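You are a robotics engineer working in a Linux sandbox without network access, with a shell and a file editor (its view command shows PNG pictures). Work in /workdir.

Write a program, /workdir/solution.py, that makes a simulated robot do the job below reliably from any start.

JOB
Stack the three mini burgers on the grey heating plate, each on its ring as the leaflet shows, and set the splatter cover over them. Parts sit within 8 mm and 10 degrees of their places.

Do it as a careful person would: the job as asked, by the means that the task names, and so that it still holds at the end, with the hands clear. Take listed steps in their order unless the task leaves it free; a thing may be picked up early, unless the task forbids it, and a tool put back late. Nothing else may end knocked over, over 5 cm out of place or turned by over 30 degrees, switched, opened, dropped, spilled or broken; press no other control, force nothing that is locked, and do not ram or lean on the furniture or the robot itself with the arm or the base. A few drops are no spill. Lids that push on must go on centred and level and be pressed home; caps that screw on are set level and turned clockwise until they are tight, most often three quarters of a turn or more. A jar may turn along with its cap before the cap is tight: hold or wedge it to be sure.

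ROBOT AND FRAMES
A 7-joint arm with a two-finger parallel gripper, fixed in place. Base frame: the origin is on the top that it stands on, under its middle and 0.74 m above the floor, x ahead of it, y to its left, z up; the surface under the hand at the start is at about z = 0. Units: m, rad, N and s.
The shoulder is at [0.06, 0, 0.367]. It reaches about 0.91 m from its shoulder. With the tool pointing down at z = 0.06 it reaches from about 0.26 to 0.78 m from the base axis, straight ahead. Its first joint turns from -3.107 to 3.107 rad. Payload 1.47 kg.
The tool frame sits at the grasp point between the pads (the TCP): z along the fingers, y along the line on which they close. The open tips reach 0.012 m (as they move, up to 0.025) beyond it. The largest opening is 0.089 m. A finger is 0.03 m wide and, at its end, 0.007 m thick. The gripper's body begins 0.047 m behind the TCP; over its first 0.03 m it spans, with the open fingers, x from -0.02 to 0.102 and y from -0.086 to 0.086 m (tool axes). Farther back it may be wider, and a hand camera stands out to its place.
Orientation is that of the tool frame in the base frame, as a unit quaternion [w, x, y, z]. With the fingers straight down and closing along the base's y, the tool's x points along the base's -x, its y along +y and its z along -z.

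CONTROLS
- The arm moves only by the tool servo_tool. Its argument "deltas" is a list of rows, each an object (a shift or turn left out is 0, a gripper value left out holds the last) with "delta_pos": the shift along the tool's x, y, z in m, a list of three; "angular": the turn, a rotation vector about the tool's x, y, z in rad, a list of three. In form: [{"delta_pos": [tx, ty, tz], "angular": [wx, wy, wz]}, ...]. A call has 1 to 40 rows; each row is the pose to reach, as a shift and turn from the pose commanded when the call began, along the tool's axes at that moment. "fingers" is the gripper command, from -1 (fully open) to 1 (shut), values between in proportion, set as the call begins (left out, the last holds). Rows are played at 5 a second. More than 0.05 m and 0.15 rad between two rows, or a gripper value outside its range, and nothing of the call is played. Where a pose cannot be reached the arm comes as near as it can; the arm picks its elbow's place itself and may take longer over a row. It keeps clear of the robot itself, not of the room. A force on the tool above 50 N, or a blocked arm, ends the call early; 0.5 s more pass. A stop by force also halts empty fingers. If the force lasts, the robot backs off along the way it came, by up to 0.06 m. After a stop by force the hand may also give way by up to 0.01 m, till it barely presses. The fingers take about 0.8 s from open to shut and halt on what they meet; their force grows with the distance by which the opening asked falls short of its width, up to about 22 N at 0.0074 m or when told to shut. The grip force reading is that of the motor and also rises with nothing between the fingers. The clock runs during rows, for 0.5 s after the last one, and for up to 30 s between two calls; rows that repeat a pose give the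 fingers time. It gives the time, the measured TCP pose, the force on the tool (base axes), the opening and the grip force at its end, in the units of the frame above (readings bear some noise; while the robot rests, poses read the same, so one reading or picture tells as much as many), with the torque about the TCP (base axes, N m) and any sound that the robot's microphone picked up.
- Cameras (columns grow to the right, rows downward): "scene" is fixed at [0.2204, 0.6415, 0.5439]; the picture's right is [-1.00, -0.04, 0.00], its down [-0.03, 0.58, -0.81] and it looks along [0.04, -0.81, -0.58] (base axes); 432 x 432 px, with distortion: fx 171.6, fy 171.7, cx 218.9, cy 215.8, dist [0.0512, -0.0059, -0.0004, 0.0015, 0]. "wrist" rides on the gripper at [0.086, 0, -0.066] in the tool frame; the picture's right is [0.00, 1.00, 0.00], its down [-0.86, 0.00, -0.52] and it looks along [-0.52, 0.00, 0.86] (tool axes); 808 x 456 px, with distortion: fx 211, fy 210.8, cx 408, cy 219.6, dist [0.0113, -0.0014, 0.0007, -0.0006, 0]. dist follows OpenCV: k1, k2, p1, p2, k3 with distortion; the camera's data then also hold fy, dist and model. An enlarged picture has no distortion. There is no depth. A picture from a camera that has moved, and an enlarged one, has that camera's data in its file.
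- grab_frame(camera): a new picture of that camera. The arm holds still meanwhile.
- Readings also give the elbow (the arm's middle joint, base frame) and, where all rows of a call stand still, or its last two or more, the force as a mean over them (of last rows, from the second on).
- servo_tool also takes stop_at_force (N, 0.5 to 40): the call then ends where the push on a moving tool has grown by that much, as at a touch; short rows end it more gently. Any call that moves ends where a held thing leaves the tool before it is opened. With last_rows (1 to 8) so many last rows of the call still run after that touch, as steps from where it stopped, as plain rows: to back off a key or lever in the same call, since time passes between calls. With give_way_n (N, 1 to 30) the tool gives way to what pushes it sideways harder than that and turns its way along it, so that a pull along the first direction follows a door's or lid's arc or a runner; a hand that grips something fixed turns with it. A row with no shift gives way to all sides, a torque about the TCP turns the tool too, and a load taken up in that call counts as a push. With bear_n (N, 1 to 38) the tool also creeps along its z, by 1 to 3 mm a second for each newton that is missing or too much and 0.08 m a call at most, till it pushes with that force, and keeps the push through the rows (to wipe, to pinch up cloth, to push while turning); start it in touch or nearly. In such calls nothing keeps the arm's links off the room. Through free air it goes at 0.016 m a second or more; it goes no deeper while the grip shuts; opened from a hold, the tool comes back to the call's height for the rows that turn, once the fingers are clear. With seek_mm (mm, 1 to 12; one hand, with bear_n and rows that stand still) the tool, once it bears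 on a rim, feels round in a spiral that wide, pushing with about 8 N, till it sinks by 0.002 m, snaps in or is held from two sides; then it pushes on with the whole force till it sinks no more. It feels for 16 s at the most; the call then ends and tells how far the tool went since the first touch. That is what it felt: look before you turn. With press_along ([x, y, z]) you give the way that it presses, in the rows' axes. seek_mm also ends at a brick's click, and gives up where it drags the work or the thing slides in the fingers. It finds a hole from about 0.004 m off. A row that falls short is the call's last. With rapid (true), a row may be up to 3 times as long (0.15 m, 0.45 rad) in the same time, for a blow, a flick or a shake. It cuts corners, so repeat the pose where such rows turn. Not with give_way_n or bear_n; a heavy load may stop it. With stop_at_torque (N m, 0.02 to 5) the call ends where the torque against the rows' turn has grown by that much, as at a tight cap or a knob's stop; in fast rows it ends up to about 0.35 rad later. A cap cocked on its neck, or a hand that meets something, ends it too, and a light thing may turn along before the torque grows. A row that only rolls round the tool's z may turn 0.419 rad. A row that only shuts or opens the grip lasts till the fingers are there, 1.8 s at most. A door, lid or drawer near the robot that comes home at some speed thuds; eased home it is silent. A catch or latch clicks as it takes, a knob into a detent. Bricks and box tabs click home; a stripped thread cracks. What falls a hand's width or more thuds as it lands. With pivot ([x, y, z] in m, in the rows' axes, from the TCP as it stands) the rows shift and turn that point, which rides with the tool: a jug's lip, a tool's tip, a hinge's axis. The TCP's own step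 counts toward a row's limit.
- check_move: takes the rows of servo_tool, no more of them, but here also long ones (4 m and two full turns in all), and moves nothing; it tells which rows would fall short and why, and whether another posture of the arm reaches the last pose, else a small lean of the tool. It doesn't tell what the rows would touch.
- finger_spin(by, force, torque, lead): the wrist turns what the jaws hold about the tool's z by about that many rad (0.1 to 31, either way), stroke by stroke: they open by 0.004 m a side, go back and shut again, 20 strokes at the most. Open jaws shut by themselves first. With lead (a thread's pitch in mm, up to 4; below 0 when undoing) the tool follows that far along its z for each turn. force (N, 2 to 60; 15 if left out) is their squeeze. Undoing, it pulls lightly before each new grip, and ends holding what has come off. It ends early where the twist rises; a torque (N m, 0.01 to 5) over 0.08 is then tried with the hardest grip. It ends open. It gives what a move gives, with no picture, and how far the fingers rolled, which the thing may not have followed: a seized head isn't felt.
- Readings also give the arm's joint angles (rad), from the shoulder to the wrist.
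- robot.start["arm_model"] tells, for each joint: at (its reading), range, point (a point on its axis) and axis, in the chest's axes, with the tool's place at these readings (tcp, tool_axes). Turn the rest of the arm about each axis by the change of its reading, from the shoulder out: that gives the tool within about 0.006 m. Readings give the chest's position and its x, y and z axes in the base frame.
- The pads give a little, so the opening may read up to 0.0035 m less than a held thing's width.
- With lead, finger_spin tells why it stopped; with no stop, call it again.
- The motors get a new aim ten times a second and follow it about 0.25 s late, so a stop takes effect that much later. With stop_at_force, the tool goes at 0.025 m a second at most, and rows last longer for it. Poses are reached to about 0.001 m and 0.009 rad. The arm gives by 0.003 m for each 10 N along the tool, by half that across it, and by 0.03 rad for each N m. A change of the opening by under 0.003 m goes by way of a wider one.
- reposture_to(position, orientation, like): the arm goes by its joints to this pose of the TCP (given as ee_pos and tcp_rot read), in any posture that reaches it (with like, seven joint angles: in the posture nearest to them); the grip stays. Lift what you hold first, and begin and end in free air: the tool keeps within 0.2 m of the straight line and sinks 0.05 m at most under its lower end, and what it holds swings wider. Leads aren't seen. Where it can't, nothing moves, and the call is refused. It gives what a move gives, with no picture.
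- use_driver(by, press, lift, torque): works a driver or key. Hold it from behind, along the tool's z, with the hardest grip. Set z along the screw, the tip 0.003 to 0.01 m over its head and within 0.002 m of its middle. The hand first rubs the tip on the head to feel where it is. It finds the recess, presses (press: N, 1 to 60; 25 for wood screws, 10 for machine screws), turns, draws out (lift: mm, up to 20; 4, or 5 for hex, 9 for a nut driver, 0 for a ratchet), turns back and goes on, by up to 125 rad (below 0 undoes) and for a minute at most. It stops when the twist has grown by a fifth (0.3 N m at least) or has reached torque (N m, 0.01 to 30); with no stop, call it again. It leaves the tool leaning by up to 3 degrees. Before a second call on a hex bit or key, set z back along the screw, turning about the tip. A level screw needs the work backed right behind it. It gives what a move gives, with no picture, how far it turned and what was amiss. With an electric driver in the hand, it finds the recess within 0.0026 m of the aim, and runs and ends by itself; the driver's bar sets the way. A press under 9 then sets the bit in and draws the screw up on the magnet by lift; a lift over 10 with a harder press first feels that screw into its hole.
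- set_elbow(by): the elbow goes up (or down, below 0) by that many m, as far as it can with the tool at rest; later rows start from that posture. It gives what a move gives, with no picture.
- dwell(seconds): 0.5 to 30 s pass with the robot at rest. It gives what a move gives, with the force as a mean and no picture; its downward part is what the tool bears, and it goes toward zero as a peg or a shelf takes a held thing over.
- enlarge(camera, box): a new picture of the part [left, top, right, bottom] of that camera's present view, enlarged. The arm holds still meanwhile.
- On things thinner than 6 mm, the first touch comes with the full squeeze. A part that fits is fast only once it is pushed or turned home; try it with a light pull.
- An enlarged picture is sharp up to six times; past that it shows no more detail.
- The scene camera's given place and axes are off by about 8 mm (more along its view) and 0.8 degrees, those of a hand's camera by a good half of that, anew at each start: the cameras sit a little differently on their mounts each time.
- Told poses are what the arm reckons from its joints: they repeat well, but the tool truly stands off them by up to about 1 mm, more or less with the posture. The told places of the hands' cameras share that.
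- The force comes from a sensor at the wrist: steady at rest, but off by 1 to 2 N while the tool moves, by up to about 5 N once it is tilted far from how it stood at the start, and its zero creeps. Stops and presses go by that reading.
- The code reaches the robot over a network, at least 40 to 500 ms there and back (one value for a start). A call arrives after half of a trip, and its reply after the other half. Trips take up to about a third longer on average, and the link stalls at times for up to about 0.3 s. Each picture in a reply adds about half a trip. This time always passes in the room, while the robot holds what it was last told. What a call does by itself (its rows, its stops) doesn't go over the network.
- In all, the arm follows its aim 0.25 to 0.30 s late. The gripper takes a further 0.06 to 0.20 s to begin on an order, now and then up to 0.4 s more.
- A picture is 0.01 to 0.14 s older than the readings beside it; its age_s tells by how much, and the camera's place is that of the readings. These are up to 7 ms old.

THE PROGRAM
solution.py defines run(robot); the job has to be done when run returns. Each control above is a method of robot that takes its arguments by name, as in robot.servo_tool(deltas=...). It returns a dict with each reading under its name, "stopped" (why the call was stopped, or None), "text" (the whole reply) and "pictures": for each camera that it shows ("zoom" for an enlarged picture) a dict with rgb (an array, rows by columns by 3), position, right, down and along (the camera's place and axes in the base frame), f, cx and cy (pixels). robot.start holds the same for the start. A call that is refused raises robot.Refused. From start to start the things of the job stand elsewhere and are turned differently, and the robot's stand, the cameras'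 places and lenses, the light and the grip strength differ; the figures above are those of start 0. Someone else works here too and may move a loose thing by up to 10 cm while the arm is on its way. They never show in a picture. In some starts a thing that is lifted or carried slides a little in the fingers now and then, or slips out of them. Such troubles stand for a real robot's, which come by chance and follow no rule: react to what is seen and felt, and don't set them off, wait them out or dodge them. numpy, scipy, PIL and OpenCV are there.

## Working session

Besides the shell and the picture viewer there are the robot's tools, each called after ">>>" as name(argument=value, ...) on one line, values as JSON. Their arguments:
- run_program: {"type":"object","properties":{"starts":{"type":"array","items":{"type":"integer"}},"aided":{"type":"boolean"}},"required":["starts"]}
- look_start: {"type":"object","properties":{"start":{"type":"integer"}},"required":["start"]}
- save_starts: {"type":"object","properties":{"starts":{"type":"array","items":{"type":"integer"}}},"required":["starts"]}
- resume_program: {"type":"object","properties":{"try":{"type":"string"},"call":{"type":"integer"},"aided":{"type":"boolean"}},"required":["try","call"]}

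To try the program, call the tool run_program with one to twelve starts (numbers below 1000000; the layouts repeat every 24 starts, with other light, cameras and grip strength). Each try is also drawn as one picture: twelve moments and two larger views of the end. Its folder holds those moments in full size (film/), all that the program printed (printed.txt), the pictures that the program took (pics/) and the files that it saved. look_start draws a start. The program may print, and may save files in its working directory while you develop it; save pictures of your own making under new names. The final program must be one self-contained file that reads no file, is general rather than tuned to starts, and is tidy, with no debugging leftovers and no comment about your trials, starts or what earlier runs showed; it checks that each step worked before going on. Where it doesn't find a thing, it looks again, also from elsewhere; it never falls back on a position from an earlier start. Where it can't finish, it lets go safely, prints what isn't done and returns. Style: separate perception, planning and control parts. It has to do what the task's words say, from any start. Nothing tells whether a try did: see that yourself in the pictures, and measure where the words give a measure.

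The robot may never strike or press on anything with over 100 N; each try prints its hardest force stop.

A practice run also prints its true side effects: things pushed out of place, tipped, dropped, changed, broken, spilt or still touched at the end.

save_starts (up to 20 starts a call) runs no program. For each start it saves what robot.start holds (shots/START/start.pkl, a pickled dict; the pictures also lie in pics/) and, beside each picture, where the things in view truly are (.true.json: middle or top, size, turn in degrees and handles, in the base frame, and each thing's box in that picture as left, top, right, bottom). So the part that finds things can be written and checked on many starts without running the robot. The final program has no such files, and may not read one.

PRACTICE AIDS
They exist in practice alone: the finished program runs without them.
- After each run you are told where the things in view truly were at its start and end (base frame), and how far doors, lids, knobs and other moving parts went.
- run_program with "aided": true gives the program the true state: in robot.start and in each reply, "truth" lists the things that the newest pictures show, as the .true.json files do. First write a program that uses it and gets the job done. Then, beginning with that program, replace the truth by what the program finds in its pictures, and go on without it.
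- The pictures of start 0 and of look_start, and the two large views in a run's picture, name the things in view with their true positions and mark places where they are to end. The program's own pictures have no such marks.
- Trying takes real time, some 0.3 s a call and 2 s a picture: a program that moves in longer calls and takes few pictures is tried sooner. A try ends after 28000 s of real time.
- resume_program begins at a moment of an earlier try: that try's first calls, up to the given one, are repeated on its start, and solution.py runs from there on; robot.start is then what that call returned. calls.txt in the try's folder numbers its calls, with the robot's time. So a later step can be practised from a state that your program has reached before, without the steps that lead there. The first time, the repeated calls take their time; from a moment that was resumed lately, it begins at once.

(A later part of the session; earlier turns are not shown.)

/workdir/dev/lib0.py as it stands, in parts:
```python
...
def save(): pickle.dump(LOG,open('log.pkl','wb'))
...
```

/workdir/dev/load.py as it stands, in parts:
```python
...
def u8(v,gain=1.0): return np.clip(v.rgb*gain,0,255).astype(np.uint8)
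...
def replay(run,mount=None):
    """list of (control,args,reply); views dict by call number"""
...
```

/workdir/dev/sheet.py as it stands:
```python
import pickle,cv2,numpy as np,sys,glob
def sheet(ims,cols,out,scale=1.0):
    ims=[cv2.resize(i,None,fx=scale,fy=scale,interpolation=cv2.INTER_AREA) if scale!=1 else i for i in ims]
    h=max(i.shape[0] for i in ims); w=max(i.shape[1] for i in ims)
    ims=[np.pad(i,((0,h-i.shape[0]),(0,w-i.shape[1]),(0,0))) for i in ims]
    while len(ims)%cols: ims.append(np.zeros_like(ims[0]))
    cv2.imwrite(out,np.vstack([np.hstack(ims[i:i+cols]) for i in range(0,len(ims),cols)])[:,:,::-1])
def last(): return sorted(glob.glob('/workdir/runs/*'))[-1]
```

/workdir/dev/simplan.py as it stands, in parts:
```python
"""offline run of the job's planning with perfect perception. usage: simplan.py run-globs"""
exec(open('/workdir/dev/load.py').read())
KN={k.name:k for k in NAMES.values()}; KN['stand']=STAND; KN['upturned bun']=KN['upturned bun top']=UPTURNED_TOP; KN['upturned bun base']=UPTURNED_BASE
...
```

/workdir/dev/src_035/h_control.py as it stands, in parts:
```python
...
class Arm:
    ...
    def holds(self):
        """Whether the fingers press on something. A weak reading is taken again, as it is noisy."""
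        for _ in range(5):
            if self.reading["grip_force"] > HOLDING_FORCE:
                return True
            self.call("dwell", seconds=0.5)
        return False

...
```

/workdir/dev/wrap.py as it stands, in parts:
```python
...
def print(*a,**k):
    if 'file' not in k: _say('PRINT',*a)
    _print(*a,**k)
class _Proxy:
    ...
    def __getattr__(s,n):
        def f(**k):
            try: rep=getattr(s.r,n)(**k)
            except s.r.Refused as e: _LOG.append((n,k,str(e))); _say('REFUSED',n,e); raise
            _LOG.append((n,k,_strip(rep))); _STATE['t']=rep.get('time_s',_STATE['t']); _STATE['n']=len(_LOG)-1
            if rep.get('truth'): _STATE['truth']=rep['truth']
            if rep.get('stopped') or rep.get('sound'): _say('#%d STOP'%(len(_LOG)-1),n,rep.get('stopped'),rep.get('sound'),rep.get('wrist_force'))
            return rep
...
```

>>> run_program(starts=[341,342,343,344,345,346,347,348,349,350,351,352], aided=true)

```text
start 341: the program ran to its end; ended at 678 s after 450 calls; force stops 0; side effects: none; picture: runs/035_start341/film.png
truly, at the start (base frame, m): heating plate middle [0.276, -0.246, 0.007], turned -95.0 degrees; mini bun base middle [0.234, 0.028, 0.018], turned -13.0 degrees; mini patty middle [0.125, -0.608, 0.006], turned -173.0 degrees; cheddar square middle [0.414, -0.658, 0.02], turned -90.0 degrees; tomato slice middle [0.089, -0.514, 0.005], turned -165.0 degrees; mini bun top middle [0.3, -0.186, 0.018], turned 73.0 degrees; mini bun base middle [0.424, 0.219, 0.018], turned 163.0 degrees; mini patty middle [0.332, -0.572, 0.016], turned -123.0 degrees; cheddar square middle [0.414, -0.57, 0.02], turned -90.0 degrees; mini patty middle [0.318, -0.677, 0.016], turned -167.0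 degrees; mini bun top middle [0.401, 0.076, 0.022], turned -99.0 degrees; mini bun base middle [0.473, -0.014, 0.008], turned 38.0 degrees; chicken fillet middle [0.244, -0.332, 0.016], turned -5.0 degrees; onion ring middle [0.519, -0.532, 0.006], turned -139.0 degrees; cheddar square middle [0.414, -0.482, 0.02], turned -90.0 degrees; mini bun top middle [0.346, 0.254, 0.018], turned 23.0 degrees
truly, at the end (base frame, m): heating plate middle [0.276, -0.246, 0.007], turned -95.0 degrees; mini bun base middle [0.285, -0.164, 0.014], turned -78.0 degrees; mini patty middle [0.283, -0.162, 0.028], turned 96.0 degrees; cheddar square middle [0.269, -0.333, 0.051], turned -95.0 degrees; tomato slice middle [0.283, -0.161, 0.042], turned -111.0 degrees; mini bun top middle [0.277, -0.247, 0.062], turned 99.0 degrees; mini bun base middle [0.269, -0.332, 0.014], turned 99.0 degrees; mini patty middle [0.276, -0.246, 0.028], turned -112.0 degrees; cheddar square middle [0.284, -0.16, 0.036], turned -5.0 degrees; mini bun top middle [0.283, -0.16, 0.059], turned -149.0 degrees; mini bun base middle [0.276, -0.247, 0.014], turned -94.0 degrees; chicken fillet middle [0.268, -0.332, 0.029], turned -70.0 degrees; cheddar square middle [0.277, -0.247, 0.036], turned 175.0 degrees; mini bun top middle [0.269, -0.332, 0.065], turned -114.0 degrees; splatter cover middle [0.276, -0.248, 0.057], turned -95.0 degrees; leaflet middle [0.655, -0.231, 0.133], turned -91.0 degrees
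Trouble: the bun base is not in the hand.
Trouble: the bun base is not in the hand.
Trouble: the cheddar square is not in the hand.
Trouble: nothing can be cleared away without a new look at the table.
Trouble: the cheddar square is not in the hand.
Done: the three burgers are stacked and covered.

start 342: the program ran to its end; ended at 639 s after 409 calls; force stops 0; side effects: none; picture: runs/035_start342/film.png
truly, at the start (base frame, m): heating plate middle [0.254, -0.143, 0.007], turned -93.0 degrees; mini bun base middle [0.276, -0.228, 0.016], turned 15.0 degrees; mini patty middle [0.32, -0.693, 0.006], turned 75.0 degrees; cheddar square middle [0.414, -0.558, 0.02], turned -90.0 degrees; tomato slice middle [0.231, -0.586, 0.015], turned 87.0 degrees; mini bun top middle [0.222, 0.078, 0.021], turned 25.0 degrees; mini bun base middle [0.421, 0.128, 0.008], turned 138.0 degrees; mini patty middle [0.501, -0.441, 0.006], turned 166.0 degrees; cheddar square middle [0.414, -0.47, 0.02], turned -90.0 degrees; mini patty middle [0.199, -0.344, 0.016], turned 65.0 degrees; mini bun top middle [0.271, -0.049, 0.018], turned -93.0 degrees; mini bun base middle [0.236, 0.232, 0.018], turned 150.0 degrees; chicken fillet middle [0.563, -0.347, 0.008], turned -168.0 degrees; onion ring middle [0.193, -0.461, 0.015], turned 31.0 degrees; cheddar square middle [0.414, -0.382, 0.02], turned -90.0 degrees; mini bun top middle [0.327, 0.282, 0.022], turned 170.0 degrees
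truly, at the end (base frame, m): heating plate middle [0.254, -0.143, 0.007], turned -93.0 degrees; mini bun base middle [0.25, -0.229, 0.014], turned -33.0 degrees; mini patty middle [0.255, -0.145, 0.044], turned 176.0 degrees; cheddar square middle [0.25, -0.231, 0.051], turned -93.0 degrees; tomato slice middle [0.259, -0.058, 0.042], turned 129.0 degrees; mini bun top middle [0.259, -0.058, 0.059], turned -20.0 degrees; mini bun base middle [0.258, -0.057, 0.014], turned 121.0 degrees; mini patty middle [0.258, -0.057, 0.028], turned -167.0 degrees; cheddar square middle [0.26, -0.058, 0.036], turned -3.0 degrees; mini patty middle [0.254, -0.144, 0.028], turned 122.0 degrees; mini bun top middle [0.25, -0.23, 0.065], turned 174.0 degrees; mini bun base middle [0.254, -0.144, 0.014], turned 44.0 degrees; chicken fillet middle [0.25, -0.229, 0.029], turned -171.0 degrees; onion ring middle [0.249, -0.23, 0.043], turned -18.0 degrees; cheddar square middle [0.254, -0.143, 0.036], turned -6.0 degrees; mini bun top middle [0.253, -0.143, 0.062], turned 78.0 degrees
Trouble: the tomato slice is not in the hand.
Trouble: the tomato slice is not in the hand.
Trouble: the tomato slice is not in the hand.
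Done: the three burgers are stacked and covered.

start 343: the program ran to its end; ended at 580 s after 347 calls; force stops 0; side effects: none; picture: runs/035_start343/film.png
truly, at the start (base frame, m): heating plate middle [0.328, 0.113, 0.007], turned 146.0 degrees; mini bun base middle [0.306, 0.254, 0.008], turned 30.0 degrees; mini patty middle [0.681, -0.298, 0.006], turned -67.0 degrees; cheddar square middle [0.687, -0.102, 0.02], turned -45.0 degrees; tomato slice middle [0.752, 0.017, 0.005], turned -56.0 degrees; mini bun top middle [0.297, 0.417, 0.012], turned 134.0 degrees; mini bun base middle [0.028, 0.313, 0.018], turned -44.0 degrees; mini patty middle [0.569, -0.276, 0.016], turned -48.0 degrees; cheddar square middle [0.625, -0.039, 0.02], turned -45.0 degrees; mini patty middle [0.276, -0.009, 0.006], turned 8.0 degrees; mini bun top middle [0.29, 0.151, 0.018], turned 135.0 degrees; mini bun base middle [-0.042, 0.465, 0.008], turned 36.0 degrees; chicken fillet middle [0.391, -0.07, 0.015], turned 148.0 degrees; onion ring middle [0.601, -0.191, 0.016], turned 38.0 degrees; cheddar square middle [0.563, 0.023, 0.02], turned -45.0 degrees; mini bun top middle [0.19, 0.464, 0.012], turned -139.0 degrees
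truly, at the end (base frame, m): heating plate middle [0.328, 0.113, 0.007], turned 146.0 degrees; mini bun base middle [0.257, 0.163, 0.014], turned 26.0 degrees; mini patty middle [0.328, 0.113, 0.044], turned 7.0 degrees; cheddar square middle [0.257, 0.162, 0.051], turned 56.0 degrees; tomato slice middle [0.402, 0.066, 0.042], turned -31.0 degrees; mini bun top middle [0.256, 0.162, 0.065], turned 175.0 degrees; mini bun base middle [0.327, 0.113, 0.014], turned -108.0 degrees; mini patty middle [0.398, 0.065, 0.028], turned -23.0 degrees; cheddar square middle [0.328, 0.113, 0.036], turned 56.0 degrees; mini patty middle [0.327, 0.114, 0.028], turned 34.0 degrees; mini bun top middle [0.399, 0.065, 0.059], turned 131.0 degrees; mini bun base middle [0.4, 0.065, 0.014], turned -58.0 degrees; chicken fillet middle [0.259, 0.162, 0.029], turned -130.0 degrees; cheddar square middle [0.399, 0.065, 0.036], turned 55.0 degrees; mini bun top middle [0.328, 0.114, 0.062], turned 173.0 degrees; splatter cover middle [0.328, 0.113, 0.057], turned 145.0 degrees
Done: the three burgers are stacked and covered.

start 344: the program ran to its end; ended at 562 s after 353 calls; force stops 0; side effects: none; picture: runs/035_start344/film.png
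truly, at the start (base frame, m): heating plate middle [0.311, -0.204, 0.007], turned -89.0 degrees; mini bun base middle [0.264, 0.004, 0.018], turned 175.0 degrees; mini patty middle [0.216, -0.67, 0.012], turned 71.0 degrees; cheddar square middle [0.414, -0.608, 0.02], turned -90.0 degrees; tomato slice middle [0.528, -0.509, 0.005], turned 67.0 degrees; mini bun top middle [0.317, -0.219, 0.018], turned 144.0 degrees; mini bun base middle [0.55, 0.218, 0.008], turned -104.0 degrees; mini patty middle [0.178, -0.514, 0.012], turned 117.0 degrees; cheddar square middle [0.414, -0.52, 0.02], turned -90.0 degrees; mini patty middle [0.173, -0.277, 0.006], turned -34.0 degrees; mini bun top middle [0.432, 0.126, 0.012], turned -47.0 degrees; mini bun base middle [0.222, 0.137, 0.018], turned -174.0 degrees; chicken fillet middle [0.487, -0.708, 0.008], turned -168.0 degrees; onion ring middle [0.321, -0.556, 0.016], turned 47.0 degrees; cheddar square middle [0.414, -0.432, 0.02], turned -90.0 degrees; mini bun top middle [0.261, 0.257, 0.022], turned -69.0 degrees
truly, at the end (base frame, m): heating plate middle [0.311, -0.204, 0.007], turned -89.0 degrees; mini bun base middle [0.31, -0.119, 0.014], turned 132.0 degrees; mini patty middle [0.312, -0.203, 0.044], turned 116.0 degrees; cheddar square middle [0.313, -0.29, 0.051], turned -88.0 degrees; tomato slice middle [0.31, -0.118, 0.042], turned 82.0 degrees; mini bun top middle [0.312, -0.29, 0.065], turned 129.0 degrees; mini bun base middle [0.313, -0.29, 0.014], turned -179.0 degrees; mini patty middle [0.309, -0.116, 0.028], turned 156.0 degrees; cheddar square middle [0.31, -0.117, 0.036], turned 1.0 degrees; mini patty middle [0.311, -0.204, 0.028], turned -17.0 degrees; mini bun top middle [0.31, -0.117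, 0.059], turned -76.0 degrees; mini bun base middle [0.312, -0.205, 0.014], turned 84.0 degrees; chicken fillet middle [0.312, -0.289, 0.029], turned -152.0 degrees; cheddar square middle [0.312, -0.205, 0.036], turned -90.0 degrees; mini bun top middle [0.311, -0.204, 0.062], turned -143.0 degrees; splatter cover middle [0.312, -0.203, 0.057], turned 91.0 degrees
Done: the three burgers are stacked and covered.

start 345: the program ran to its end; ended at 627 s after 415 calls; force stops 0; side effects: none; picture: runs/035_start345/film.png
truly, at the start (base frame, m): heating plate middle [0.291, -0.199, 0.007], turned -86.0 degrees; mini bun base middle [0.262, 0.097, 0.018], turned 89.0 degrees; mini patty middle [0.248, -0.521, 0.016], turned 134.0 degrees; cheddar square middle [0.414, -0.608, 0.02], turned -90.0 degrees; tomato slice middle [0.184, -0.644, 0.011], turned -177.0 degrees; mini bun top middle [0.297, -0.107, 0.018], turned 45.0 degrees; mini bun base middle [0.466, 0.016, 0.008], turned 1.0 degrees; mini patty middle [0.116, -0.166, 0.006], turned -32.0 degrees; cheddar square middle [0.414, -0.52, 0.02], turned -90.0 degrees; mini patty middle [0.09, -0.47, 0.006], turned 154.0 degrees; mini bun top middle [0.453, 0.128, 0.012], turned -105.0 degrees; mini bun base middle [0.205, 0.281, 0.018], turned -147.0 degrees; chicken fillet middle [0.278, -0.661, 0.016], turned -131.0 degrees; onion ring middle [0.537, -0.605, 0.006], turned -20.0 degrees; cheddar square middle [0.414, -0.432, 0.02], turned -90.0 degrees; mini bun top middle [0.297, 0.196, 0.022], turned -62.0 degrees
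truly, at the end (base frame, m): heating plate middle [0.291, -0.199, 0.007], turned -86.0 degrees; mini bun base middle [0.286, -0.115, 0.014], turned -43.0 degrees; mini patty middle [0.291, -0.2, 0.028], turned 168.0 degrees; cheddar square middle [0.295, -0.286, 0.051], turned -87.0 degrees; mini bun top middle [0.295, -0.285, 0.065], turned 35.0 degrees; mini bun base middle [0.291, -0.201, 0.014], turned -71.0 degrees; mini patty middle [0.286, -0.115, 0.028], turned -14.0 degrees; cheddar square middle [0.285, -0.113, 0.036], turned 6.0 degrees; mini patty middle [0.29, -0.2, 0.044], turned -98.0 degrees; mini bun top middle [0.29, -0.201, 0.062], turned 154.0 degrees; mini bun base middle [0.295, -0.287, 0.014], turned 111.0 degrees; chicken fillet middle [0.294, -0.285, 0.029], turned -96.0 degrees; cheddar square middle [0.29, -0.2, 0.036], turned -85.0 degrees; mini bun top middle [0.286, -0.114, 0.059], turned -164.0 degrees; splatter cover middle [0.29, -0.201, 0.057], turned -86.0 degrees; leaflet middle [0.618, -0.296, 0.133], turned -81.0 degrees
Trouble: the bun top is not where it was.
Done: the three burgers are stacked and covered.

start 346: the program ran to its end; ended at 496 s after 359 calls; force stops 0; side effects: none; picture: runs/035_start346/film.png
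truly, at the start (base frame, m): heating plate middle [0.292, -0.255, 0.007], turned -90.0 degrees; mini bun base middle [0.503, -0.022, 0.008], turned 179.0 degrees; mini patty middle [0.252, -0.748, 0.014], turned -171.0 degrees; cheddar square middle [0.432, -0.68, 0.02], turned -86.0 degrees; tomato slice middle [0.529, -0.461, 0.005], turned 175.0 degrees; mini bun top middle [0.24, 0.002, 0.022], turned 22.0 degrees; mini bun base middle [0.343, -0.002, 0.018], turned 171.0 degrees; mini patty middle [0.186, -0.49, 0.012], turned 168.0 degrees; cheddar square middle [0.426, -0.592, 0.02], turned -86.0 degrees; mini patty middle [0.292, -0.144, 0.013], turned 180.0 degrees; mini bun top middle [0.402, 0.122, 0.019], turned -157.0 degrees; mini bun base middle [0.277, 0.28, 0.008], turned 99.0 degrees; chicken fillet middle [0.138, -0.293, 0.008], turned 117.0 degrees; onion ring middle [0.079, -0.614, 0.006], turned 72.0 degrees; cheddar square middle [0.42, -0.505, 0.02], turned -86.0 degrees; mini bun top middle [0.38, 0.21, 0.022], turned 17.0 degrees
truly, at the end (base frame, m): heating plate middle [0.292, -0.255, 0.007], turned -90.0 degrees; mini bun base middle [0.292, -0.256, 0.014], turned 119.0 degrees; mini patty middle [0.292, -0.255, 0.044], turned -112.0 degrees; cheddar square middle [0.293, -0.342, 0.051], turned -92.0 degrees; tomato slice middle [0.292, -0.17, 0.042], turned -80.0 degrees; mini bun top middle [0.292, -0.169, 0.059], turned -11.0 degrees; mini bun base middle [0.291, -0.169, 0.014], turned 156.0 degrees; mini patty middle [0.292, -0.169, 0.028], turned 170.0 degrees; cheddar square middle [0.293, -0.17, 0.036], turned 0.0 degrees; mini patty middle [0.292, -0.254, 0.028], turned -148.0 degrees; mini bun top middle [0.291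, -0.255, 0.062], turned 156.0 degrees; mini bun base middle [0.293, -0.341, 0.014], turned 10.0 degrees; chicken fillet middle [0.292, -0.341, 0.029], turned 132.0 degrees; cheddar square middle [0.293, -0.256, 0.036], turned -93.0 degrees; mini bun top middle [0.292, -0.341, 0.065], turned -74.0 degrees; splatter cover middle [0.293, -0.256, 0.057], turned -90.0 degrees
Done: the three burgers are stacked and covered.

start 347: the program ran to its end; ended at 831 s after 481 calls; force stops 0; side effects: none; picture: runs/035_start347/film.png
truly, at the start (base frame, m): heating plate middle [0.291, 0.065, 0.007], turned -43.0 degrees; mini bun base middle [0.165, 0.224, 0.018], turned 130.0 degrees; mini patty middle [0.339, -0.009, 0.012], turned 44.0 degrees; cheddar square middle [0.687, -0.102, 0.02], turned -45.0 degrees; tomato slice middle [0.783, 0.01, 0.005], turned 85.0 degrees; mini bun top middle [0.287, 0.354, 0.012], turned 9.0 degrees; mini bun base middle [0.005, 0.249, 0.018], turned 5.0 degrees; mini patty middle [0.676, -0.261, 0.006], turned -104.0 degrees; cheddar square middle [0.625, -0.04, 0.02], turned -45.0 degrees; mini patty middle [0.282, 0.068, 0.012], turned -61.0 degrees; mini bun top middle [0.07, 0.569, 0.012], turned -154.0 degrees; mini bun base middle [-0.045, 0.46, 0.008], turned -4.0 degrees; chicken fillet middle [0.287, -0.112, 0.008], turned 54.0 degrees; onion ring middle [0.45, -0.298, 0.006], turned 112.0 degrees; cheddar square middle [0.563, 0.023, 0.02], turned -45.0 degrees; mini bun top middle [0.214, 0.434, 0.012], turned 110.0 degrees
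truly, at the end (base frame, m): heating plate middle [0.291, 0.065, 0.007], turned -43.0 degrees; mini bun base middle [0.23, 0.122, 0.014], turned 42.0 degrees; mini patty middle [0.227, 0.124, 0.028], turned 32.0 degrees; cheddar square middle [0.354, 0.008, 0.051], turned 47.0 degrees; tomato slice middle [0.229, 0.124, 0.042], turned -169.0 degrees; mini bun top middle [0.354, 0.006, 0.065], turned 97.0 degrees; mini bun base middle [0.292, 0.066, 0.014], turned -82.0 degrees; mini patty middle [0.291, 0.065, 0.044], turned -131.0 degrees; cheddar square middle [0.23, 0.125, 0.036], turned 47.0 degrees; mini patty middle [0.291, 0.065, 0.028], turned -58.0 degrees; mini bun top middle [0.291, 0.065, 0.062], turned 133.0 degrees; mini bun base middle [0.355, 0.006, 0.014], turned -107.0 degrees; chicken fillet middle [0.355, 0.007, 0.029], turned 71.0 degrees; onion ring middle [0.354, 0.007, 0.043], turned 159.0 degrees; cheddar square middle [0.291, 0.065, 0.036], turned 51.0 degrees; mini bun top middle [0.228, 0.123, 0.059], turned 36.0 degrees
Trouble: the bun top is not in the hand.
Trouble: nothing can be cleared away without a new look at the table.
Trouble: the upturned bun top is not where it was.
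Done: the three burgers are stacked and covered.

start 348: the program ran to its end; ended at 524 s after 351 calls; force stops 0; side effects: none; picture: runs/035_start348/film.png
truly, at the start (base frame, m): heating plate middle [0.293, -0.212, 0.007], turned -92.0 degrees; mini bun base middle [0.283, -0.144, 0.014], turned -130.0 degrees; mini patty middle [0.115, -0.598, 0.006], turned -174.0 degrees; cheddar square middle [0.414, -0.608, 0.02], turned -90.0 degrees; tomato slice middle [0.393, -0.736, 0.005], turned 73.0 degrees; mini bun top middle [0.383, 0.163, 0.022], turned -123.0 degrees; mini bun base middle [0.325, 0.305, 0.008], turned 47.0 degrees; mini patty middle [0.063, -0.415, 0.006], turned 4.0 degrees; cheddar square middle [0.414, -0.52, 0.02], turned -90.0 degrees; mini patty middle [0.176, -0.333, 0.006], turned 76.0 degrees; mini bun top middle [0.454, 0.044, 0.012], turned -144.0 degrees; mini bun base middle [0.268, 0.018, 0.018], turned -149.0 degrees; chicken fillet middle [0.266, -0.325, 0.016], turned -170.0 degrees; onion ring middle [0.533, -0.654, 0.006], turned -146.0 degrees; cheddar square middle [0.414, -0.432, 0.02], turned -90.0 degrees; mini bun top middle [0.489, 0.251, 0.012], turned -103.0 degrees
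truly, at the end (base frame, m): heating plate middle [0.293, -0.212, 0.007], turned -92.0 degrees; mini bun base middle [0.296, -0.125, 0.014], turned -132.0 degrees; mini patty middle [0.293, -0.212, 0.044], turned -100.0 degrees; cheddar square middle [0.289, -0.298, 0.051], turned -89.0 degrees; mini bun top middle [0.293, -0.213, 0.062], turned 160.0 degrees; mini bun base middle [0.291, -0.298, 0.014], turned -44.0 degrees; mini patty middle [0.295, -0.125, 0.028], turned 62.0 degrees; cheddar square middle [0.295, -0.126, 0.036], turned -2.0 degrees; mini patty middle [0.292, -0.212, 0.028], turned 74.0 degrees; mini bun top middle [0.296, -0.127, 0.059], turned 169.0 degrees; mini bun base middle [0.292, -0.213, 0.014], turned 150.0 degrees; chicken fillet middle [0.29, -0.298, 0.029], turned 128.0 degrees; cheddar square middle [0.293, -0.212, 0.036], turned -2.0 degrees; mini bun top middle [0.29, -0.299, 0.065], turned 178.0 degrees; splatter cover middle [0.294, -0.212, 0.057], turned -91.0 degrees; leaflet middle [0.637, -0.271, 0.133], turned -96.0 degrees
Done: the three burgers are stacked and covered.

start 349: the program ran to its end; ended at 605 s after 371 calls; force stops 0; side effects: none; picture: runs/035_start349/film.png
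truly, at the start (base frame, m): heating plate middle [0.273, -0.05, 0.007], turned -90.0 degrees; mini bun base middle [0.387, 0.031, 0.008], turned 92.0 degrees; mini patty middle [0.119, -0.435, 0.006], turned 106.0 degrees; cheddar square middle [0.414, -0.458, 0.02], turned -90.0 degrees; tomato slice middle [0.327, -0.293, 0.015], turned -64.0 degrees; mini bun top middle [0.251, 0.215, 0.022], turned 48.0 degrees; mini bun base middle [0.157, 0.386, 0.018], turned 20.0 degrees; mini patty middle [0.129, -0.275, 0.006], turned 81.0 degrees; cheddar square middle [0.414, -0.37, 0.02], turned -90.0 degrees; mini patty middle [0.564, -0.266, 0.006], turned -4.0 degrees; mini bun top middle [0.5, 0.24, 0.012], turned -15.0 degrees; mini bun base middle [0.159, 0.195, 0.018], turned -77.0 degrees; chicken fillet middle [0.153, -0.18, 0.008], turned 29.0 degrees; onion ring middle [0.408, -0.167, 0.006], turned -81.0 degrees; cheddar square middle [0.414, -0.282, 0.02], turned -90.0 degrees; mini bun top middle [0.292, 0.421, 0.018], turned -121.0 degrees
truly, at the end (base frame, m): heating plate middle [0.273, -0.05, 0.007], turned -90.0 degrees; mini bun base middle [0.273, 0.036, 0.014], turned 137.0 degrees; mini patty middle [0.272, -0.051, 0.044], turned 152.0 degrees; cheddar square middle [0.273, -0.136, 0.051], turned -1.0 degrees; mini bun top middle [0.273, 0.035, 0.059], turned -56.0 degrees; mini bun base middle [0.272, -0.137, 0.014], turned -70.0 degrees; mini patty middle [0.274, -0.05, 0.028], turned 141.0 degrees; cheddar square middle [0.273, 0.036, 0.036], turned -1.0 degrees; mini patty middle [0.272, 0.035, 0.028], turned 35.0 degrees; mini bun top middle [0.273, -0.05, 0.062], turned 0.0 degrees; mini bun base middle [0.273, -0.051, 0.014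], turned -122.0 degrees; chicken fillet middle [0.273, -0.137, 0.029], turned 74.0 degrees; cheddar square middle [0.272, -0.051, 0.036], turned -3.0 degrees; mini bun top middle [0.273, -0.136, 0.065], turned 61.0 degrees; splatter cover middle [0.273, -0.05, 0.057], turned 90.0 degrees; leaflet middle [0.67, 0.018, 0.133], turned -91.0 degrees
Trouble: the splatter cover is not in the hand.
Trouble: the splatter cover is not where it was.
Done: the three burgers are stacked and covered.

start 350: the program ran to its end; ended at 707 s after 381 calls; force stops 0; side effects: none; picture: runs/035_start350/film.png
truly, at the start (base frame, m): heating plate middle [0.263, -0.053, 0.007], turned -92.0 degrees; mini bun base middle [0.268, -0.074, 0.014], turned -117.0 degrees; mini patty middle [0.457, -0.551, 0.006], turned 16.0 degrees; cheddar square middle [0.414, -0.458, 0.02], turned -90.0 degrees; tomato slice middle [0.126, -0.478, 0.005], turned -134.0 degrees; mini bun top middle [0.224, 0.319, 0.022], turned -147.0 degrees; mini bun base middle [0.384, 0.413, 0.008], turned -56.0 degrees; mini patty middle [0.289, -0.382, 0.016], turned 169.0 degrees; cheddar square middle [0.414, -0.37, 0.02], turned -90.0 degrees; mini patty middle [0.298, -0.232, 0.016], turned -63.0 degrees; mini bun top middle [0.171, 0.402, 0.022], turned -9.0 degrees; mini bun base middle [0.16, 0.185, 0.018], turned 103.0 degrees; chicken fillet middle [0.122, -0.256, 0.008], turned -11.0 degrees; onion ring middle [0.601, -0.343, 0.006], turned 10.0 degrees; cheddar square middle [0.414, -0.282, 0.02], turned -90.0 degrees; mini bun top middle [0.432, 0.32, 0.012], turned -16.0 degrees
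truly, at the end (base frame, m): heating plate middle [0.263, -0.053, 0.007], turned -92.0 degrees; mini bun base middle [0.265, -0.052, 0.014], turned -134.0 degrees; mini patty middle [0.264, -0.052, 0.044], turned -18.0 degrees; mini bun top middle [0.267, 0.034, 0.059], turned 136.0 degrees; mini bun base middle [0.262, -0.14, 0.014], turned -133.0 degrees; mini patty middle [0.267, 0.033, 0.028], turned -118.0 degrees; cheddar square middle [0.269, 0.033, 0.036], turned -3.0 degrees; mini patty middle [0.264, -0.051, 0.028], turned -6.0 degrees; mini bun top middle [0.261, -0.139, 0.065], turned -101.0 degrees; mini bun base middle [0.267, 0.035, 0.014], turned 146.0 degrees; chicken fillet middle [0.261, -0.139, 0.029], turned 32.0 degrees; cheddar square middle [0.265, -0.052, 0.036], turned -2.0 degrees; mini bun top middle [0.264, -0.053, 0.062], turned -107.0 degrees; splatter cover middle [0.265, -0.053, 0.057], turned -92.0 degrees; leaflet middle [0.642, 0.042, 0.133], turned -95.0 degrees; fillings board middle [0.328, -0.37, 0.009], turned -90.0 degrees
Trouble: a finger met something at the onion ring.
Done: the three burgers are stacked and covered.

start 351: the program ran to its end; ended at 554 s after 333 calls; force stops 0; side effects: none; picture: runs/035_start351/film.png
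truly, at the start (base frame, m): heating plate middle [0.282, 0.141, 0.007], turned -96.0 degrees; mini bun base middle [0.175, 0.562, 0.018], turned 151.0 degrees; mini patty middle [0.575, -0.187, 0.006], turned -135.0 degrees; cheddar square middle [0.414, -0.258, 0.02], turned -90.0 degrees; tomato slice middle [0.269, -0.157, 0.015], turned -19.0 degrees; mini bun top middle [0.469, 0.588, 0.012], turned 173.0 degrees; mini bun base middle [0.097, 0.416, 0.018], turned -41.0 degrees; mini patty middle [0.431, -0.4, 0.006], turned -112.0 degrees; cheddar square middle [0.414, -0.17, 0.02], turned -90.0 degrees; mini patty middle [0.233, -0.37, 0.006], turned 86.0 degrees; mini bun top middle [0.388, 0.552, 0.012], turned -173.0 degrees; mini bun base middle [0.192, 0.401, 0.018], turned 18.0 degrees; chicken fillet middle [0.328, -0.082, 0.018], turned -90.0 degrees; onion ring middle [0.084, -0.216, 0.006], turned 4.0 degrees; cheddar square middle [0.414, -0.082, 0.02], turned -90.0 degrees; mini bun top middle [0.452, 0.467, 0.012], turned 175.0 degrees
truly, at the end (base frame, m): heating plate middle [0.282, 0.141, 0.007], turned -96.0 degrees; mini bun base middle [0.275, 0.055, 0.014], turned 70.0 degrees; mini patty middle [0.282, 0.141, 0.028], turned -82.0 degrees; cheddar square middle [0.274, 0.055, 0.051], turned -4.0 degrees; tomato slice middle [0.291, 0.227, 0.042], turned 35.0 degrees; mini bun top middle [0.274, 0.056, 0.065], turned -119.0 degrees; mini bun base middle [0.282, 0.14, 0.014], turned -107.0 degrees; mini patty middle [0.281, 0.142, 0.044], turned -57.0 degrees; cheddar square middle [0.291, 0.227, 0.036], turned 85.0 degrees; mini patty middle [0.29, 0.226, 0.028], turned -159.0 degrees; mini bun top middle [0.282, 0.14, 0.062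], turned 122.0 degrees; mini bun base middle [0.29, 0.226, 0.014], turned -17.0 degrees; chicken fillet middle [0.273, 0.055, 0.029], turned -67.0 degrees; cheddar square middle [0.283, 0.141, 0.036], turned -5.0 degrees; mini bun top middle [0.29, 0.227, 0.059], turned -130.0 degrees; splatter cover middle [0.281, 0.14, 0.057], turned -95.0 degrees
Done: the three burgers are stacked and covered.

start 352: the program ran to its end; ended at 760 s after 379 calls; force stops 0; side effects: none; picture: runs/035_start352/film.png
truly, at the start (base frame, m): heating plate middle [0.242, 0.061, 0.007], turned -93.0 degrees; mini bun base middle [0.269, 0.56, 0.008], turned -75.0 degrees; mini patty middle [0.533, -0.425, 0.006], turned 137.0 degrees; cheddar square middle [0.414, -0.358, 0.02], turned -90.0 degrees; tomato slice middle [0.288, -0.334, 0.015], turned 146.0 degrees; mini bun top middle [0.511, 0.294, 0.012], turned 106.0 degrees; mini bun base middle [0.226, 0.093, 0.014], turned 132.0 degrees; mini patty middle [0.237, -0.039, 0.012], turned 77.0 degrees; cheddar square middle [0.414, -0.27, 0.02], turned -90.0 degrees; mini patty middle [0.11, -0.405, 0.006], turned 13.0 degrees; mini bun top middle [0.221, 0.366, 0.022], turned -122.0 degrees; mini bun base middle [0.169, 0.496, 0.018], turned 121.0 degrees; chicken fillet middle [0.203, -0.258, 0.018], turned -112.0 degrees; onion ring middle [0.507, -0.257, 0.006], turned -50.0 degrees; cheddar square middle [0.414, -0.182, 0.02], turned -90.0 degrees; mini bun top middle [0.428, 0.442, 0.012], turned -107.0 degrees
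truly, at the end (base frame, m): heating plate middle [0.242, 0.061, 0.007], turned -93.0 degrees; mini bun base middle [0.238, -0.025, 0.014], turned -167.0 degrees; mini patty middle [0.244, 0.061, 0.044], turned -107.0 degrees; mini bun top middle [0.243, 0.061, 0.062], turned 103.0 degrees; mini bun base middle [0.244, 0.061, 0.014], turned 144.0 degrees; mini patty middle [0.243, 0.061, 0.028], turned -165.0 degrees; cheddar square middle [0.249, 0.146, 0.036], turned -4.0 degrees; mini patty middle [0.248, 0.146, 0.028], turned 145.0 degrees; mini bun top middle [0.248, 0.146, 0.059], turned -154.0 degrees; mini bun base middle [0.249, 0.148, 0.014], turned 103.0 degrees; chicken fillet middle [0.238, -0.025, 0.029], turned -146.0 degrees; cheddar square middle [0.245, 0.061, 0.036], turned -3.0 degrees; mini bun top middle [0.24, -0.026, 0.065], turned -169.0 degrees; splatter cover middle [0.243, 0.058, 0.057], turned -94.0 degrees; leaflet middle [0.665, 0.03, 0.133], turned -93.0 degrees
Done: the three burgers are stacked and covered.
```

```bash
cd /workdir; for r in 350 349 345; do echo == $r; grep -B9 -A5 "Trouble" runs/035_start$r/dev.txt | cut -c1-175; done
```

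```text
== 350
 319.5 #174 find cheddar square 1 True at [ 0.2648 -0.0522  0.0356] tilt 0 ERR [-0.2 -0.2 -0.4] true tilt 0 yawerr -0.5 sup 1.00 sight 1.00
 319.5 adopted cheddar square
 319.5 MOVE onion ring [ 0.602 -0.342  0.   ] -> [ 0.2606 -0.1384  0.037 ]
 326.6 #177 find onion ring 1 True at [ 0.6016 -0.3424  0.006 ] tilt 0 ERR [ 0.6  0.6 -0. ] true tilt 0 sup 1.00 sight 1.00
 331.5 #180 find onion ring 1 True at [ 0.6016 -0.3429  0.006 ] tilt 0 ERR [ 0.6  0.1 -0. ] true tilt 0 sup 0.98 sight 1.00
 331.5 #180 find onion ring 2 True at [ 0.6016 -0.3428  0.006 ] tilt 0 ERR [0.6 0.2 0. ] true tilt 0 sup 0.97 sight 1.00
 331.5 grip twist 0.04 lean -0.15 in hand [ 0.7 -0.  26.6]
 337.1 #182 STOP servo_tool stopped in row 12: the force on the tool changed by as much as was asked; the commanded pose now lies on the row's line, as far along as the tool g
 338.1 short 0.0063
 339.4 PRINT Trouble: a finger met something at the onion ring.
 372.7 SURVEY 8 plate at [ 0.2635 -0.0523  0.0065] tilt 0 ERR [ 0.5  0.7 -0.5] true tilt 0 yawerr -0.1 mount [0.0023 0.0017 0.0029] [-0.0028 -0.0011  0.0033]
 372.7 MOVE onion ring [ 0.571 -0.387  0.   ] -> [ 0.2603 -0.1383  0.037 ]
 388.5 #207 find onion ring 1 True at [ 0.5706 -0.3877  0.0059] tilt 0 ERR [-0.4  0.3 -0.1] true tilt 0 sup 1.00 sight 1.00
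 393.2 #210 find onion ring 1 True at [ 0.5705 -0.3885  0.006 ] tilt 0 ERR [-0.5 -0.5  0. ] true tilt 0 sup 1.00 sight 1.00
 393.2 #210 find onion ring 2 True at [ 0.5705 -0.3882  0.006 ] tilt 0 ERR [-0.5 -0.2 -0. ] true tilt 0 sup 0.99 sight 1.00
== 349
 493.4 #304 find bun top 1 True at [ 0.2721 -0.1372  0.0647] tilt 0 ERR [-0.9 -1.2 -0.3] true tilt 0 sup 0.59 sight 1.00
 493.4 adopted bun top
 498.9 #308 find splatter cover 1 True at [0.487  0.0378 0.052 ] tilt 0 sup 0.95 sight 1.00
 502.3 #311 find splatter cover 1 True at [0.4874 0.0378 0.0521] tilt 0 sup 0.83 sight 0.92
 502.3 #311 find splatter cover 2 True at [0.4872 0.0379 0.0522] tilt 0 sup 0.89 sight 0.96
 502.3 grip twist -0.14 lean -0.15 in hand [ 12.7  -0.  108.6]
 510.1 squeeze 0.0200 0.0239 10.7
 513.7 #317 STOP reposture_to the held thing left the tool; the commanded pose is now the measured one None [0.0, -0.2, 0.2]
 520.5 let go twist 0.23 [-0.2  -0.59 -0.01  2.92 -0.04  0.96 -0.17] [-0.1, 0.0, 0.2]
 520.5 PRINT Trouble: the splatter cover is not in the hand.
 525.3 #327 find splatter cover 1 False at [ 0.272  -0.0501  0.057 ] tilt 0 sups [0.02]
 525.3 #327 approach raised sups []
 525.3 PRINT Trouble: the splatter cover is not where it was.
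 554.3 SURVEY 0 plate at [ 0.2728 -0.0505  0.0065] tilt 0 ERR [-0.2 -0.5 -0.5] true tilt 0 yawerr 0.0 mount [ 0.0015 -0.0014  0.0117] [-0.0037 -0.0046  0.0047]
 568.4 #352 find splatter cover 1 True at [ 0.4835 -0.0058  0.0524] tilt 0 sup 0.91 sight 1.00
 573.9 #355 find splatter cover 1 True at [ 0.4835 -0.0061  0.0528] tilt 0 sup 0.85 sight 0.89
 573.9 #355 find splatter cover 2 True at [ 0.4836 -0.0059  0.0529] tilt 0 sup 0.90 sight 0.95
 573.9 grip twist 0.23 lean 0.15 in hand [-12.7   0.  108.6]
== 345
 397.8 MOVE bun top [0.388 0.062 0.   ] -> [ 0.2853 -0.1142  0.047 ]
 400.6 #272 find bun top 1 True at [0.3879 0.064  0.0121] tilt 0 ERR [-0.1 -0.   0.1] true tilt 0 sup 1.00 sight 1.00
 404.6 #275 find bun top 1 False at [0.3879 0.064  0.0121] tilt 0 ERR [  6.9 -32.    0.1] true tilt 0 sups [0.22, 0.25]
 407.1 #277 find bun top 1 True at [0.3812 0.0961 0.0121] tilt 0 ERR [0.2 0.1 0.1] true tilt 0 sup 0.98 sight 1.00
 410.8 #280 find bun top 1 False at [0.3812 0.0961 0.0121] tilt 0 ERR [  6.2 -56.9   0.1] true tilt 0 sups [0.08, 0.09]
 412.9 #281 STOP servo_tool stopped in row 3: the held thing left the tool; the commanded pose is now the measured one None [-0.4, 0.3, 0.7]
 414.0 #283 find bun top 1 True at [0.3767 0.152  0.0161] tilt 9 ERR [ 1.7 -2.   4.1] true tilt 0 sup 0.67 sight 1.00
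 417.8 #286 find bun top 1 False at [0.3767 0.152  0.0161] tilt 9 ERR [ -8.3 -58.    4.1] true tilt 0 sups [0.0, 0.0]
 417.8 #286 approach raised sups [1.0, 1.0, 0.53, 0.5, 0.53]
 417.8 PRINT Trouble: the bun top is not where it was.
 469.5 SURVEY 3 plate at [ 0.2905 -0.2     0.0065] tilt 0 ERR [-0.5 -1.  -0.5] true tilt 0 yawerr -0.6 mount [-0.007  -0.0044 -0.01  ] [ 0.0024 -0.0076 -0.0005]
 469.5 MOVE bun top [0.297 0.197 0.01 ] -> [ 0.2854 -0.1141  0.047 ]
 474.3 #317 find bun top 1 True at [0.297  0.1959 0.022 ] tilt 0 ERR [ 0.  -0.1  0. ] true tilt 0 sup 0.94 sight 1.00
 477.5 #320 find bun top 1 True at [0.2964 0.1963 0.0221] tilt 0 ERR [-0.6  0.3  0.1] true tilt 0 sup 0.89 sight 1.00
 477.5 #320 find bun top 2 True at [0.2967 0.1962 0.0221] tilt 0 ERR [-0.3  0.2  0.1] true tilt 0 sup 0.92 sight 1.00
```

```bash
cd /workdir && for r in 347 341; do echo == $r; grep -B6 -A3 "Trouble" runs/035_start$r/dev.txt | cut -c1-165; done
```

```text
== 347
 480.5 #293 find bun top 1 True at [0.2869 0.3542 0.0123] tilt 0 ERR [-0.1  0.2  0.3] true tilt 0 sup 1.00 sight 1.00
 480.5 #293 find bun top 2 True at [0.2869 0.3541 0.0124] tilt 0 ERR [-0.1  0.1  0.4] true tilt 0 sup 1.00 sight 1.00
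 480.5 grip twist 0.57 lean -0.30 in hand [ 6.5  0.  26.8]
 489.2 squeeze 0.0520 0.052 1.1
 493.4 #300 STOP reposture_to the held thing left the tool; the commanded pose is now the measured one None [-1.5, -2.0, -1.8]
 500.5 let go twist -0.16 [ 0.64 -0.08  0.02  2.76  0.07  0.74  0.07] [-0.1, -0.2, 0.4]
 500.5 PRINT Trouble: the bun top is not in the hand.
 500.5 #306 next_move raised sups []
 500.5 PRINT Trouble: nothing can be cleared away without a new look at the table.
 558.1 SURVEY 3 plate at [0.2918 0.0651 0.0065] tilt 0 ERR [ 0.8  0.1 -0.5] true tilt 0 yawerr 0.1 mount [ 0.0034 -0.0057  0.0028] [0.0012 0.0127 0.0042]
 558.1 MOVE bun top [0.215 0.435 0.   ] -> [0.2288 0.1237 0.047 ]
 575.0 #328 find bun top 1 True at [0.2151 0.4344 0.0122] tilt 0 ERR [1.1 0.4 0.2] true tilt 0 sup 0.95 sight 1.00
--
 673.0 short 0.0003
 674.3 let go twist -0.42 [ 1.43  0.66  0.05  1.78 -0.04  0.71  0.45] [0.4, 0.0, 0.4]
 675.4 #385 find splatter cover 1 True at [0.1153 0.5762 0.0531] tilt 0 sup 0.94 sight 0.93
 679.8 #388 find upturned bun top 1 False at [0.3312 0.1677 0.0287] tilt 46 ERR [  3.2 -37.3  17.7] true tilt 169 sups [0.31, 0.44]
 679.8 #388 approach raised sups []
 679.8 #388 turn_over raised sups []
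 679.8 PRINT Trouble: the upturned bun top is not where it was.
 708.3 SURVEY 1 plate at [0.2917 0.0648 0.0065] tilt 0 ERR [ 0.7 -0.2 -0.5] true tilt 0 yawerr 0.1 mount [ 0.0034 -0.0057  0.0028] [0.0012 0.0127 0.0042]
 720.4 #410 find upturned bun top 1 True at [0.3292 0.2058 0.0099] tilt 6 ERR [ 1.2  0.8 -1.1] true tilt 169 sup 0.97 sight 1.00
 724.5 #413 find upturned bun top 1 True at [0.3298 0.206  0.0102] tilt 7 ERR [ 1.8  1.  -0.8] true tilt 169 sup 0.98 sight 1.00
== 341
 132.9 #84 find bun base 1 True at [ 0.4733 -0.0131  0.0077] tilt 0 ERR [ 0.3  0.9 -0.3] true tilt 0 sup 1.00 sight 1.00
 132.9 #84 find bun base 2 True at [ 0.4735 -0.0134  0.0074] tilt 0 ERR [ 0.5  0.6 -0.6] true tilt 0 sup 0.99 sight 1.00
 132.9 grip twist 0.82 lean -0.00 in hand [ 0.  -0.  24.2]
 140.1 squeeze 0.0514 0.0525 1.3
 142.0 #89 STOP servo_tool stopped in row 2: the held thing left the tool; the commanded pose is now the measured one None [-0.1, 0.1, -0.4]
 149.0 let go twist 0.82 [-0.07  0.38  0.04  2.44 -0.02  0.33 -0.8 ] [0.0, 0.1, -0.5]
 149.0 PRINT Trouble: the bun base is not in the hand.
 149.0 MOVE bun base [ 0.474 -0.013  0.   ] -> [ 0.2763 -0.2467  0.006 ]
 150.6 #97 find bun base 1 True at [ 0.4715 -0.0086  0.0078] tilt 0 ERR [ 0.5 -0.6 -0.2] true tilt 0 sup 1.00 sight 1.00
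 153.4 #100 find bun base 1 True at [ 0.471  -0.008   0.0077] tilt 0 ERR [-0.   0.  -0.3] true tilt 0 sup 1.00 sight 1.00
--
 179.8 #119 find bun base 1 True at [0.424  0.2182 0.0178] tilt 0 ERR [ 0.  -0.8 -0.2] true tilt 0 sup 1.00 sight 1.00
 182.6 #122 find bun base 1 True at [0.4244 0.2189 0.0177] tilt 0 ERR [ 0.4 -0.1 -0.3] true tilt 0 sup 1.00 sight 1.00
 182.6 #122 find bun base 2 True at [0.4241 0.2185 0.0175] tilt 0 ERR [ 0.1 -0.5 -0.5] true tilt 0 sup 1.00 sight 1.00
 182.6 grip twist -0.02 lean 0.00 in hand [-0.   0.  24.2]
 189.8 squeeze 0.0514 0.0525 1.4
 199.9 let go twist -0.02 [ 0.57  0.22 -0.03  2.42  0.01  0.5   0.01] [0.2, 0.0, 0.0]
 199.9 PRINT Trouble: the bun base is not in the hand.
 199.9 MOVE bun base [0.423 0.218 0.01 ] -> [ 0.2693 -0.3325  0.006 ]
 201.3 #136 find bun base 1 True at [0.4171 0.2162 0.0178] tilt 0 ERR [ 0.1 -0.8 -0.2] true tilt 0 sup 1.00 sight 1.00
 204.4 #139 find bun base 1 True at [0.4171 0.2168 0.0177] tilt 0 ERR [ 0.1 -0.2 -0.3] true tilt 0 sup 1.00 sight 1.00
--
 307.0 #215 find cheddar square 1 True at [ 0.4142 -0.4826  0.0197] tilt 0 ERR [ 0.2 -0.6 -0.3] true tilt 0 yawerr -0.1 sup 1.00 sight 1.00
 307.0 #215 find cheddar square 2 True at [ 0.4142 -0.4824  0.0196] tilt 0 ERR [ 0.2 -0.4 -0.4] true tilt 0 yawerr -0.0 sup 0.97 sight 1.00
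 307.0 grip twist -0.63 lean -0.00 in hand [ 0.   0.  20.1]
 314.4 squeeze 0.0463 0.0481 6.2
 317.9 #221 STOP reposture_to the held thing left the tool; the commanded pose is now the measured one None [-0.7, 0.7, -2.0]
 324.7 let go twist -0.78 [-0.8   0.18 -0.06  2.6   0.03  0.36  0.75] [0.3, -0.1, 0.3]
 324.7 PRINT Trouble: the cheddar square is not in the hand.
 324.7 #227 next_move raised sups []
 324.7 PRINT Trouble: nothing can be cleared away without a new look at the table.
 362.1 SURVEY 9 plate at [ 0.2763 -0.2467  0.0065] tilt 0 ERR [ 0.3 -0.7 -0.5] true tilt 0 yawerr 0.2 mount [0.0025 0.0005 0.0012] [-0.0069  0.0062  0.0068]
 362.1 MOVE cheddar square [ 0.32  -0.309  0.011] -> [ 0.2763 -0.2467  0.034 ]
 382.6 #250 find cheddar square 1 True at [ 0.3201 -0.309   0.0141] tilt 14 ERR [0.1 0.  0.1] true tilt 12 yawerr 0.7 sup 1.00 sight 1.00
--
 443.2 #287 find cheddar square 1 True at [ 0.4139 -0.5708  0.0197] tilt 0 ERR [-0.1 -0.8 -0.3] true tilt 0 yawerr -0.1 sup 0.98 sight 1.00
 443.2 #287 find cheddar square 2 True at [ 0.414  -0.5705  0.0196] tilt 0 ERR [-0.  -0.5 -0.4] true tilt 0 yawerr -0.1 sup 0.92 sight 1.00
 443.2 grip twist -0.56 lean -0.00 in hand [ 0.   0.  20.1]
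 450.4 squeeze 0.0463 0.0484 4.7
 456.2 #294 STOP reposture_to the held thing left the tool; the commanded pose is now the measured one None [-0.1, 0.2, 0.1]
 463.2 let go twist 0.53 [-0.68 -0.18  0.06  2.93 -0.    0.38 -0.52] [0.1, 0.1, 0.0]
 463.2 PRINT Trouble: the cheddar square is not in the hand.
 463.2 MOVE cheddar square [ 0.286 -0.164  0.034] -> [ 0.2834 -0.161   0.034 ]
 466.2 #302 find cheddar square 1 True at [ 0.2847 -0.1699  0.0355] tilt 0 ERR [-0.3  0.1 -0.5] true tilt 0 yawerr -0.1 sup 1.00 sight 1.00
 469.4 #305 find cheddar square 1 True at [ 0.2848 -0.1695  0.0354] tilt 0 ERR [-0.2  0.5 -0.6] true tilt 0 yawerr 0.4 sup 0.95 sight 1.00
```

```bash
cd /workdir && cat > /tmp/t5.py <<'E'
exec(open('/workdir/dev/load.py').read())
L,V=replay('035_start345')
for i in range(268,288):
    n,k,r=L[i]
    if isinstance(r,dict): print(i,n,len(k.get('deltas',[])),k.get('fingers'),r.get('time_s'),r.get('ee_pos'),r.get('width'),r.get('grip_force'),r.get('wrist_force'),(r.get('stopped') or '')[:40],[t['centre'] for t in r.get('truth') or [] if t['name']=='mini bun top'])
from PIL import Image
ims=[cv2.resize(u8(V[n],1.1),None,fx=.75,fy=.75) for n in (272,275,277,280,283,286)]
Image.fromarray(np.vstack([np.hstack(ims[i:i+2]) for i in (0,2,4)])).save('/tmp/a.png')
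E
python /tmp/t5.py | cut -c1-260
```

```text
268 servo_tool 1 -0.5505617977528092 396.6 [0.2842, -0.1142, 0.0632] 0.0692 0.2 [0.3, 0.0, 0.2]  [[0.388, 0.064, 0.012], [0.453, 0.128, 0.012], [0.297, 0.196, 0.022]]
269 servo_tool 3 None 397.8 [0.2836, -0.1144, 0.1133] 0.0692 0.0 [0.1, -0.1, 0.0]  [[0.388, 0.064, 0.012], [0.453, 0.128, 0.012], [0.297, 0.196, 0.022]]
270 grab_frame 0 None None None None None None  [[0.388, 0.064, 0.012], [0.453, 0.128, 0.012], [0.297, 0.196, 0.022]]
271 reposture_to 0 None 400.6 [0.4036, 0.0051, 0.1243] 0.0692 0.1 [0.1, 0.2, 0.3]  [[0.388, 0.064, 0.012], [0.453, 0.128, 0.012], [0.297, 0.196, 0.022]]
272 grab_frame 0 None None None None None None  [[0.388, 0.064, 0.012], [0.453, 0.128, 0.012], [0.297, 0.196, 0.022]]
273 servo_tool 1 -0.6179775280898878 402.3 [0.4032, 0.0044, 0.1241] 0.072 0.0 [0.1, -0.2, 0.0]  [[0.388, 0.064, 0.012], [0.453, 0.128, 0.012], [0.297, 0.196, 0.022]]
274 servo_tool 4 None 404.6 [0.3887, 0.0641, 0.0661] 0.0759 2.1 [0.8, -0.8, 4.3]  [[0.381, 0.096, 0.012], [0.453, 0.128, 0.012], [0.297, 0.196, 0.022]]
275 grab_frame 0 None None None None None None  [[0.381, 0.096, 0.012], [0.453, 0.128, 0.012], [0.297, 0.196, 0.022]]
276 servo_tool 3 None 407.1 [0.3958, 0.0374, 0.1227] 0.0725 0.1 [-0.3, -0.2, -0.2]  [[0.381, 0.096, 0.012], [0.453, 0.128, 0.012], [0.297, 0.196, 0.022]]
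277 grab_frame 0 None None None None None None  [[0.381, 0.096, 0.012], [0.453, 0.128, 0.012], [0.297, 0.196, 0.022]]
278 servo_tool 1 -0.6179775280898878 408.4 [0.3959, 0.0376, 0.1226] 0.0725 0.2 [-0.2, 0.0, 0.0]  [[0.381, 0.096, 0.012], [0.453, 0.128, 0.012], [0.297, 0.196, 0.022]]
279 servo_tool 4 None 410.8 [0.3822, 0.097, 0.0653] 0.0757 1.9 [-0.6, 0.4, 4.3]  [[0.375, 0.153, 0.012], [0.455, 0.149, 0.012], [0.297, 0.196, 0.022]]
280 grab_frame 0 None None None None None None  [[0.375, 0.153, 0.012], [0.455, 0.149, 0.012], [0.297, 0.196, 0.022]]
281 servo_tool 3 None 412.9 [0.3793, 0.0944, 0.0793] 0.0851 0.1 [-0.4, 0.3, 0.7] stopped in row 3: the held thing left th [[0.375, 0.154, 0.012], [0.455, 0.149, 0.012], [0.297, 0.196, 0.022]]
282 reposture_to 0 None 414.0 [0.3752, 0.0924, 0.1247] 0.0715 0.1 [0.4, -0.1, 0.3]  [[0.375, 0.154, 0.012], [0.455, 0.149, 0.012], [0.297, 0.196, 0.022]]
283 grab_frame 0 None None None None None None  [[0.375, 0.154, 0.012], [0.455, 0.149, 0.012], [0.297, 0.196, 0.022]]
284 servo_tool 1 -0.6179775280898878 415.2 [0.3754, 0.0923, 0.1245] 0.0715 0.0 [0.2, -0.1, -0.1]  [[0.375, 0.154, 0.012], [0.455, 0.149, 0.012], [0.297, 0.196, 0.022]]
285 servo_tool 4 None 417.8 [0.3856, 0.1505, 0.0687] 0.0752 1.3 [0.5, 0.4, 3.7]  [[0.385, 0.21, 0.012], [0.472, 0.167, 0.012], [0.297, 0.196, 0.022]]
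286 grab_frame 0 None None None None None None  [[0.385, 0.21, 0.012], [0.472, 0.167, 0.012], [0.297, 0.196, 0.022]]
287 servo_tool 1 -1.0 423.8 [0.3867, 0.1525, 0.0731] 0.0835 0.0 [-2.5, 3.2, 13.3]  [[0.385, 0.21, 0.012], [0.472, 0.167, 0.012], [0.297, 0.196, 0.022]]
```

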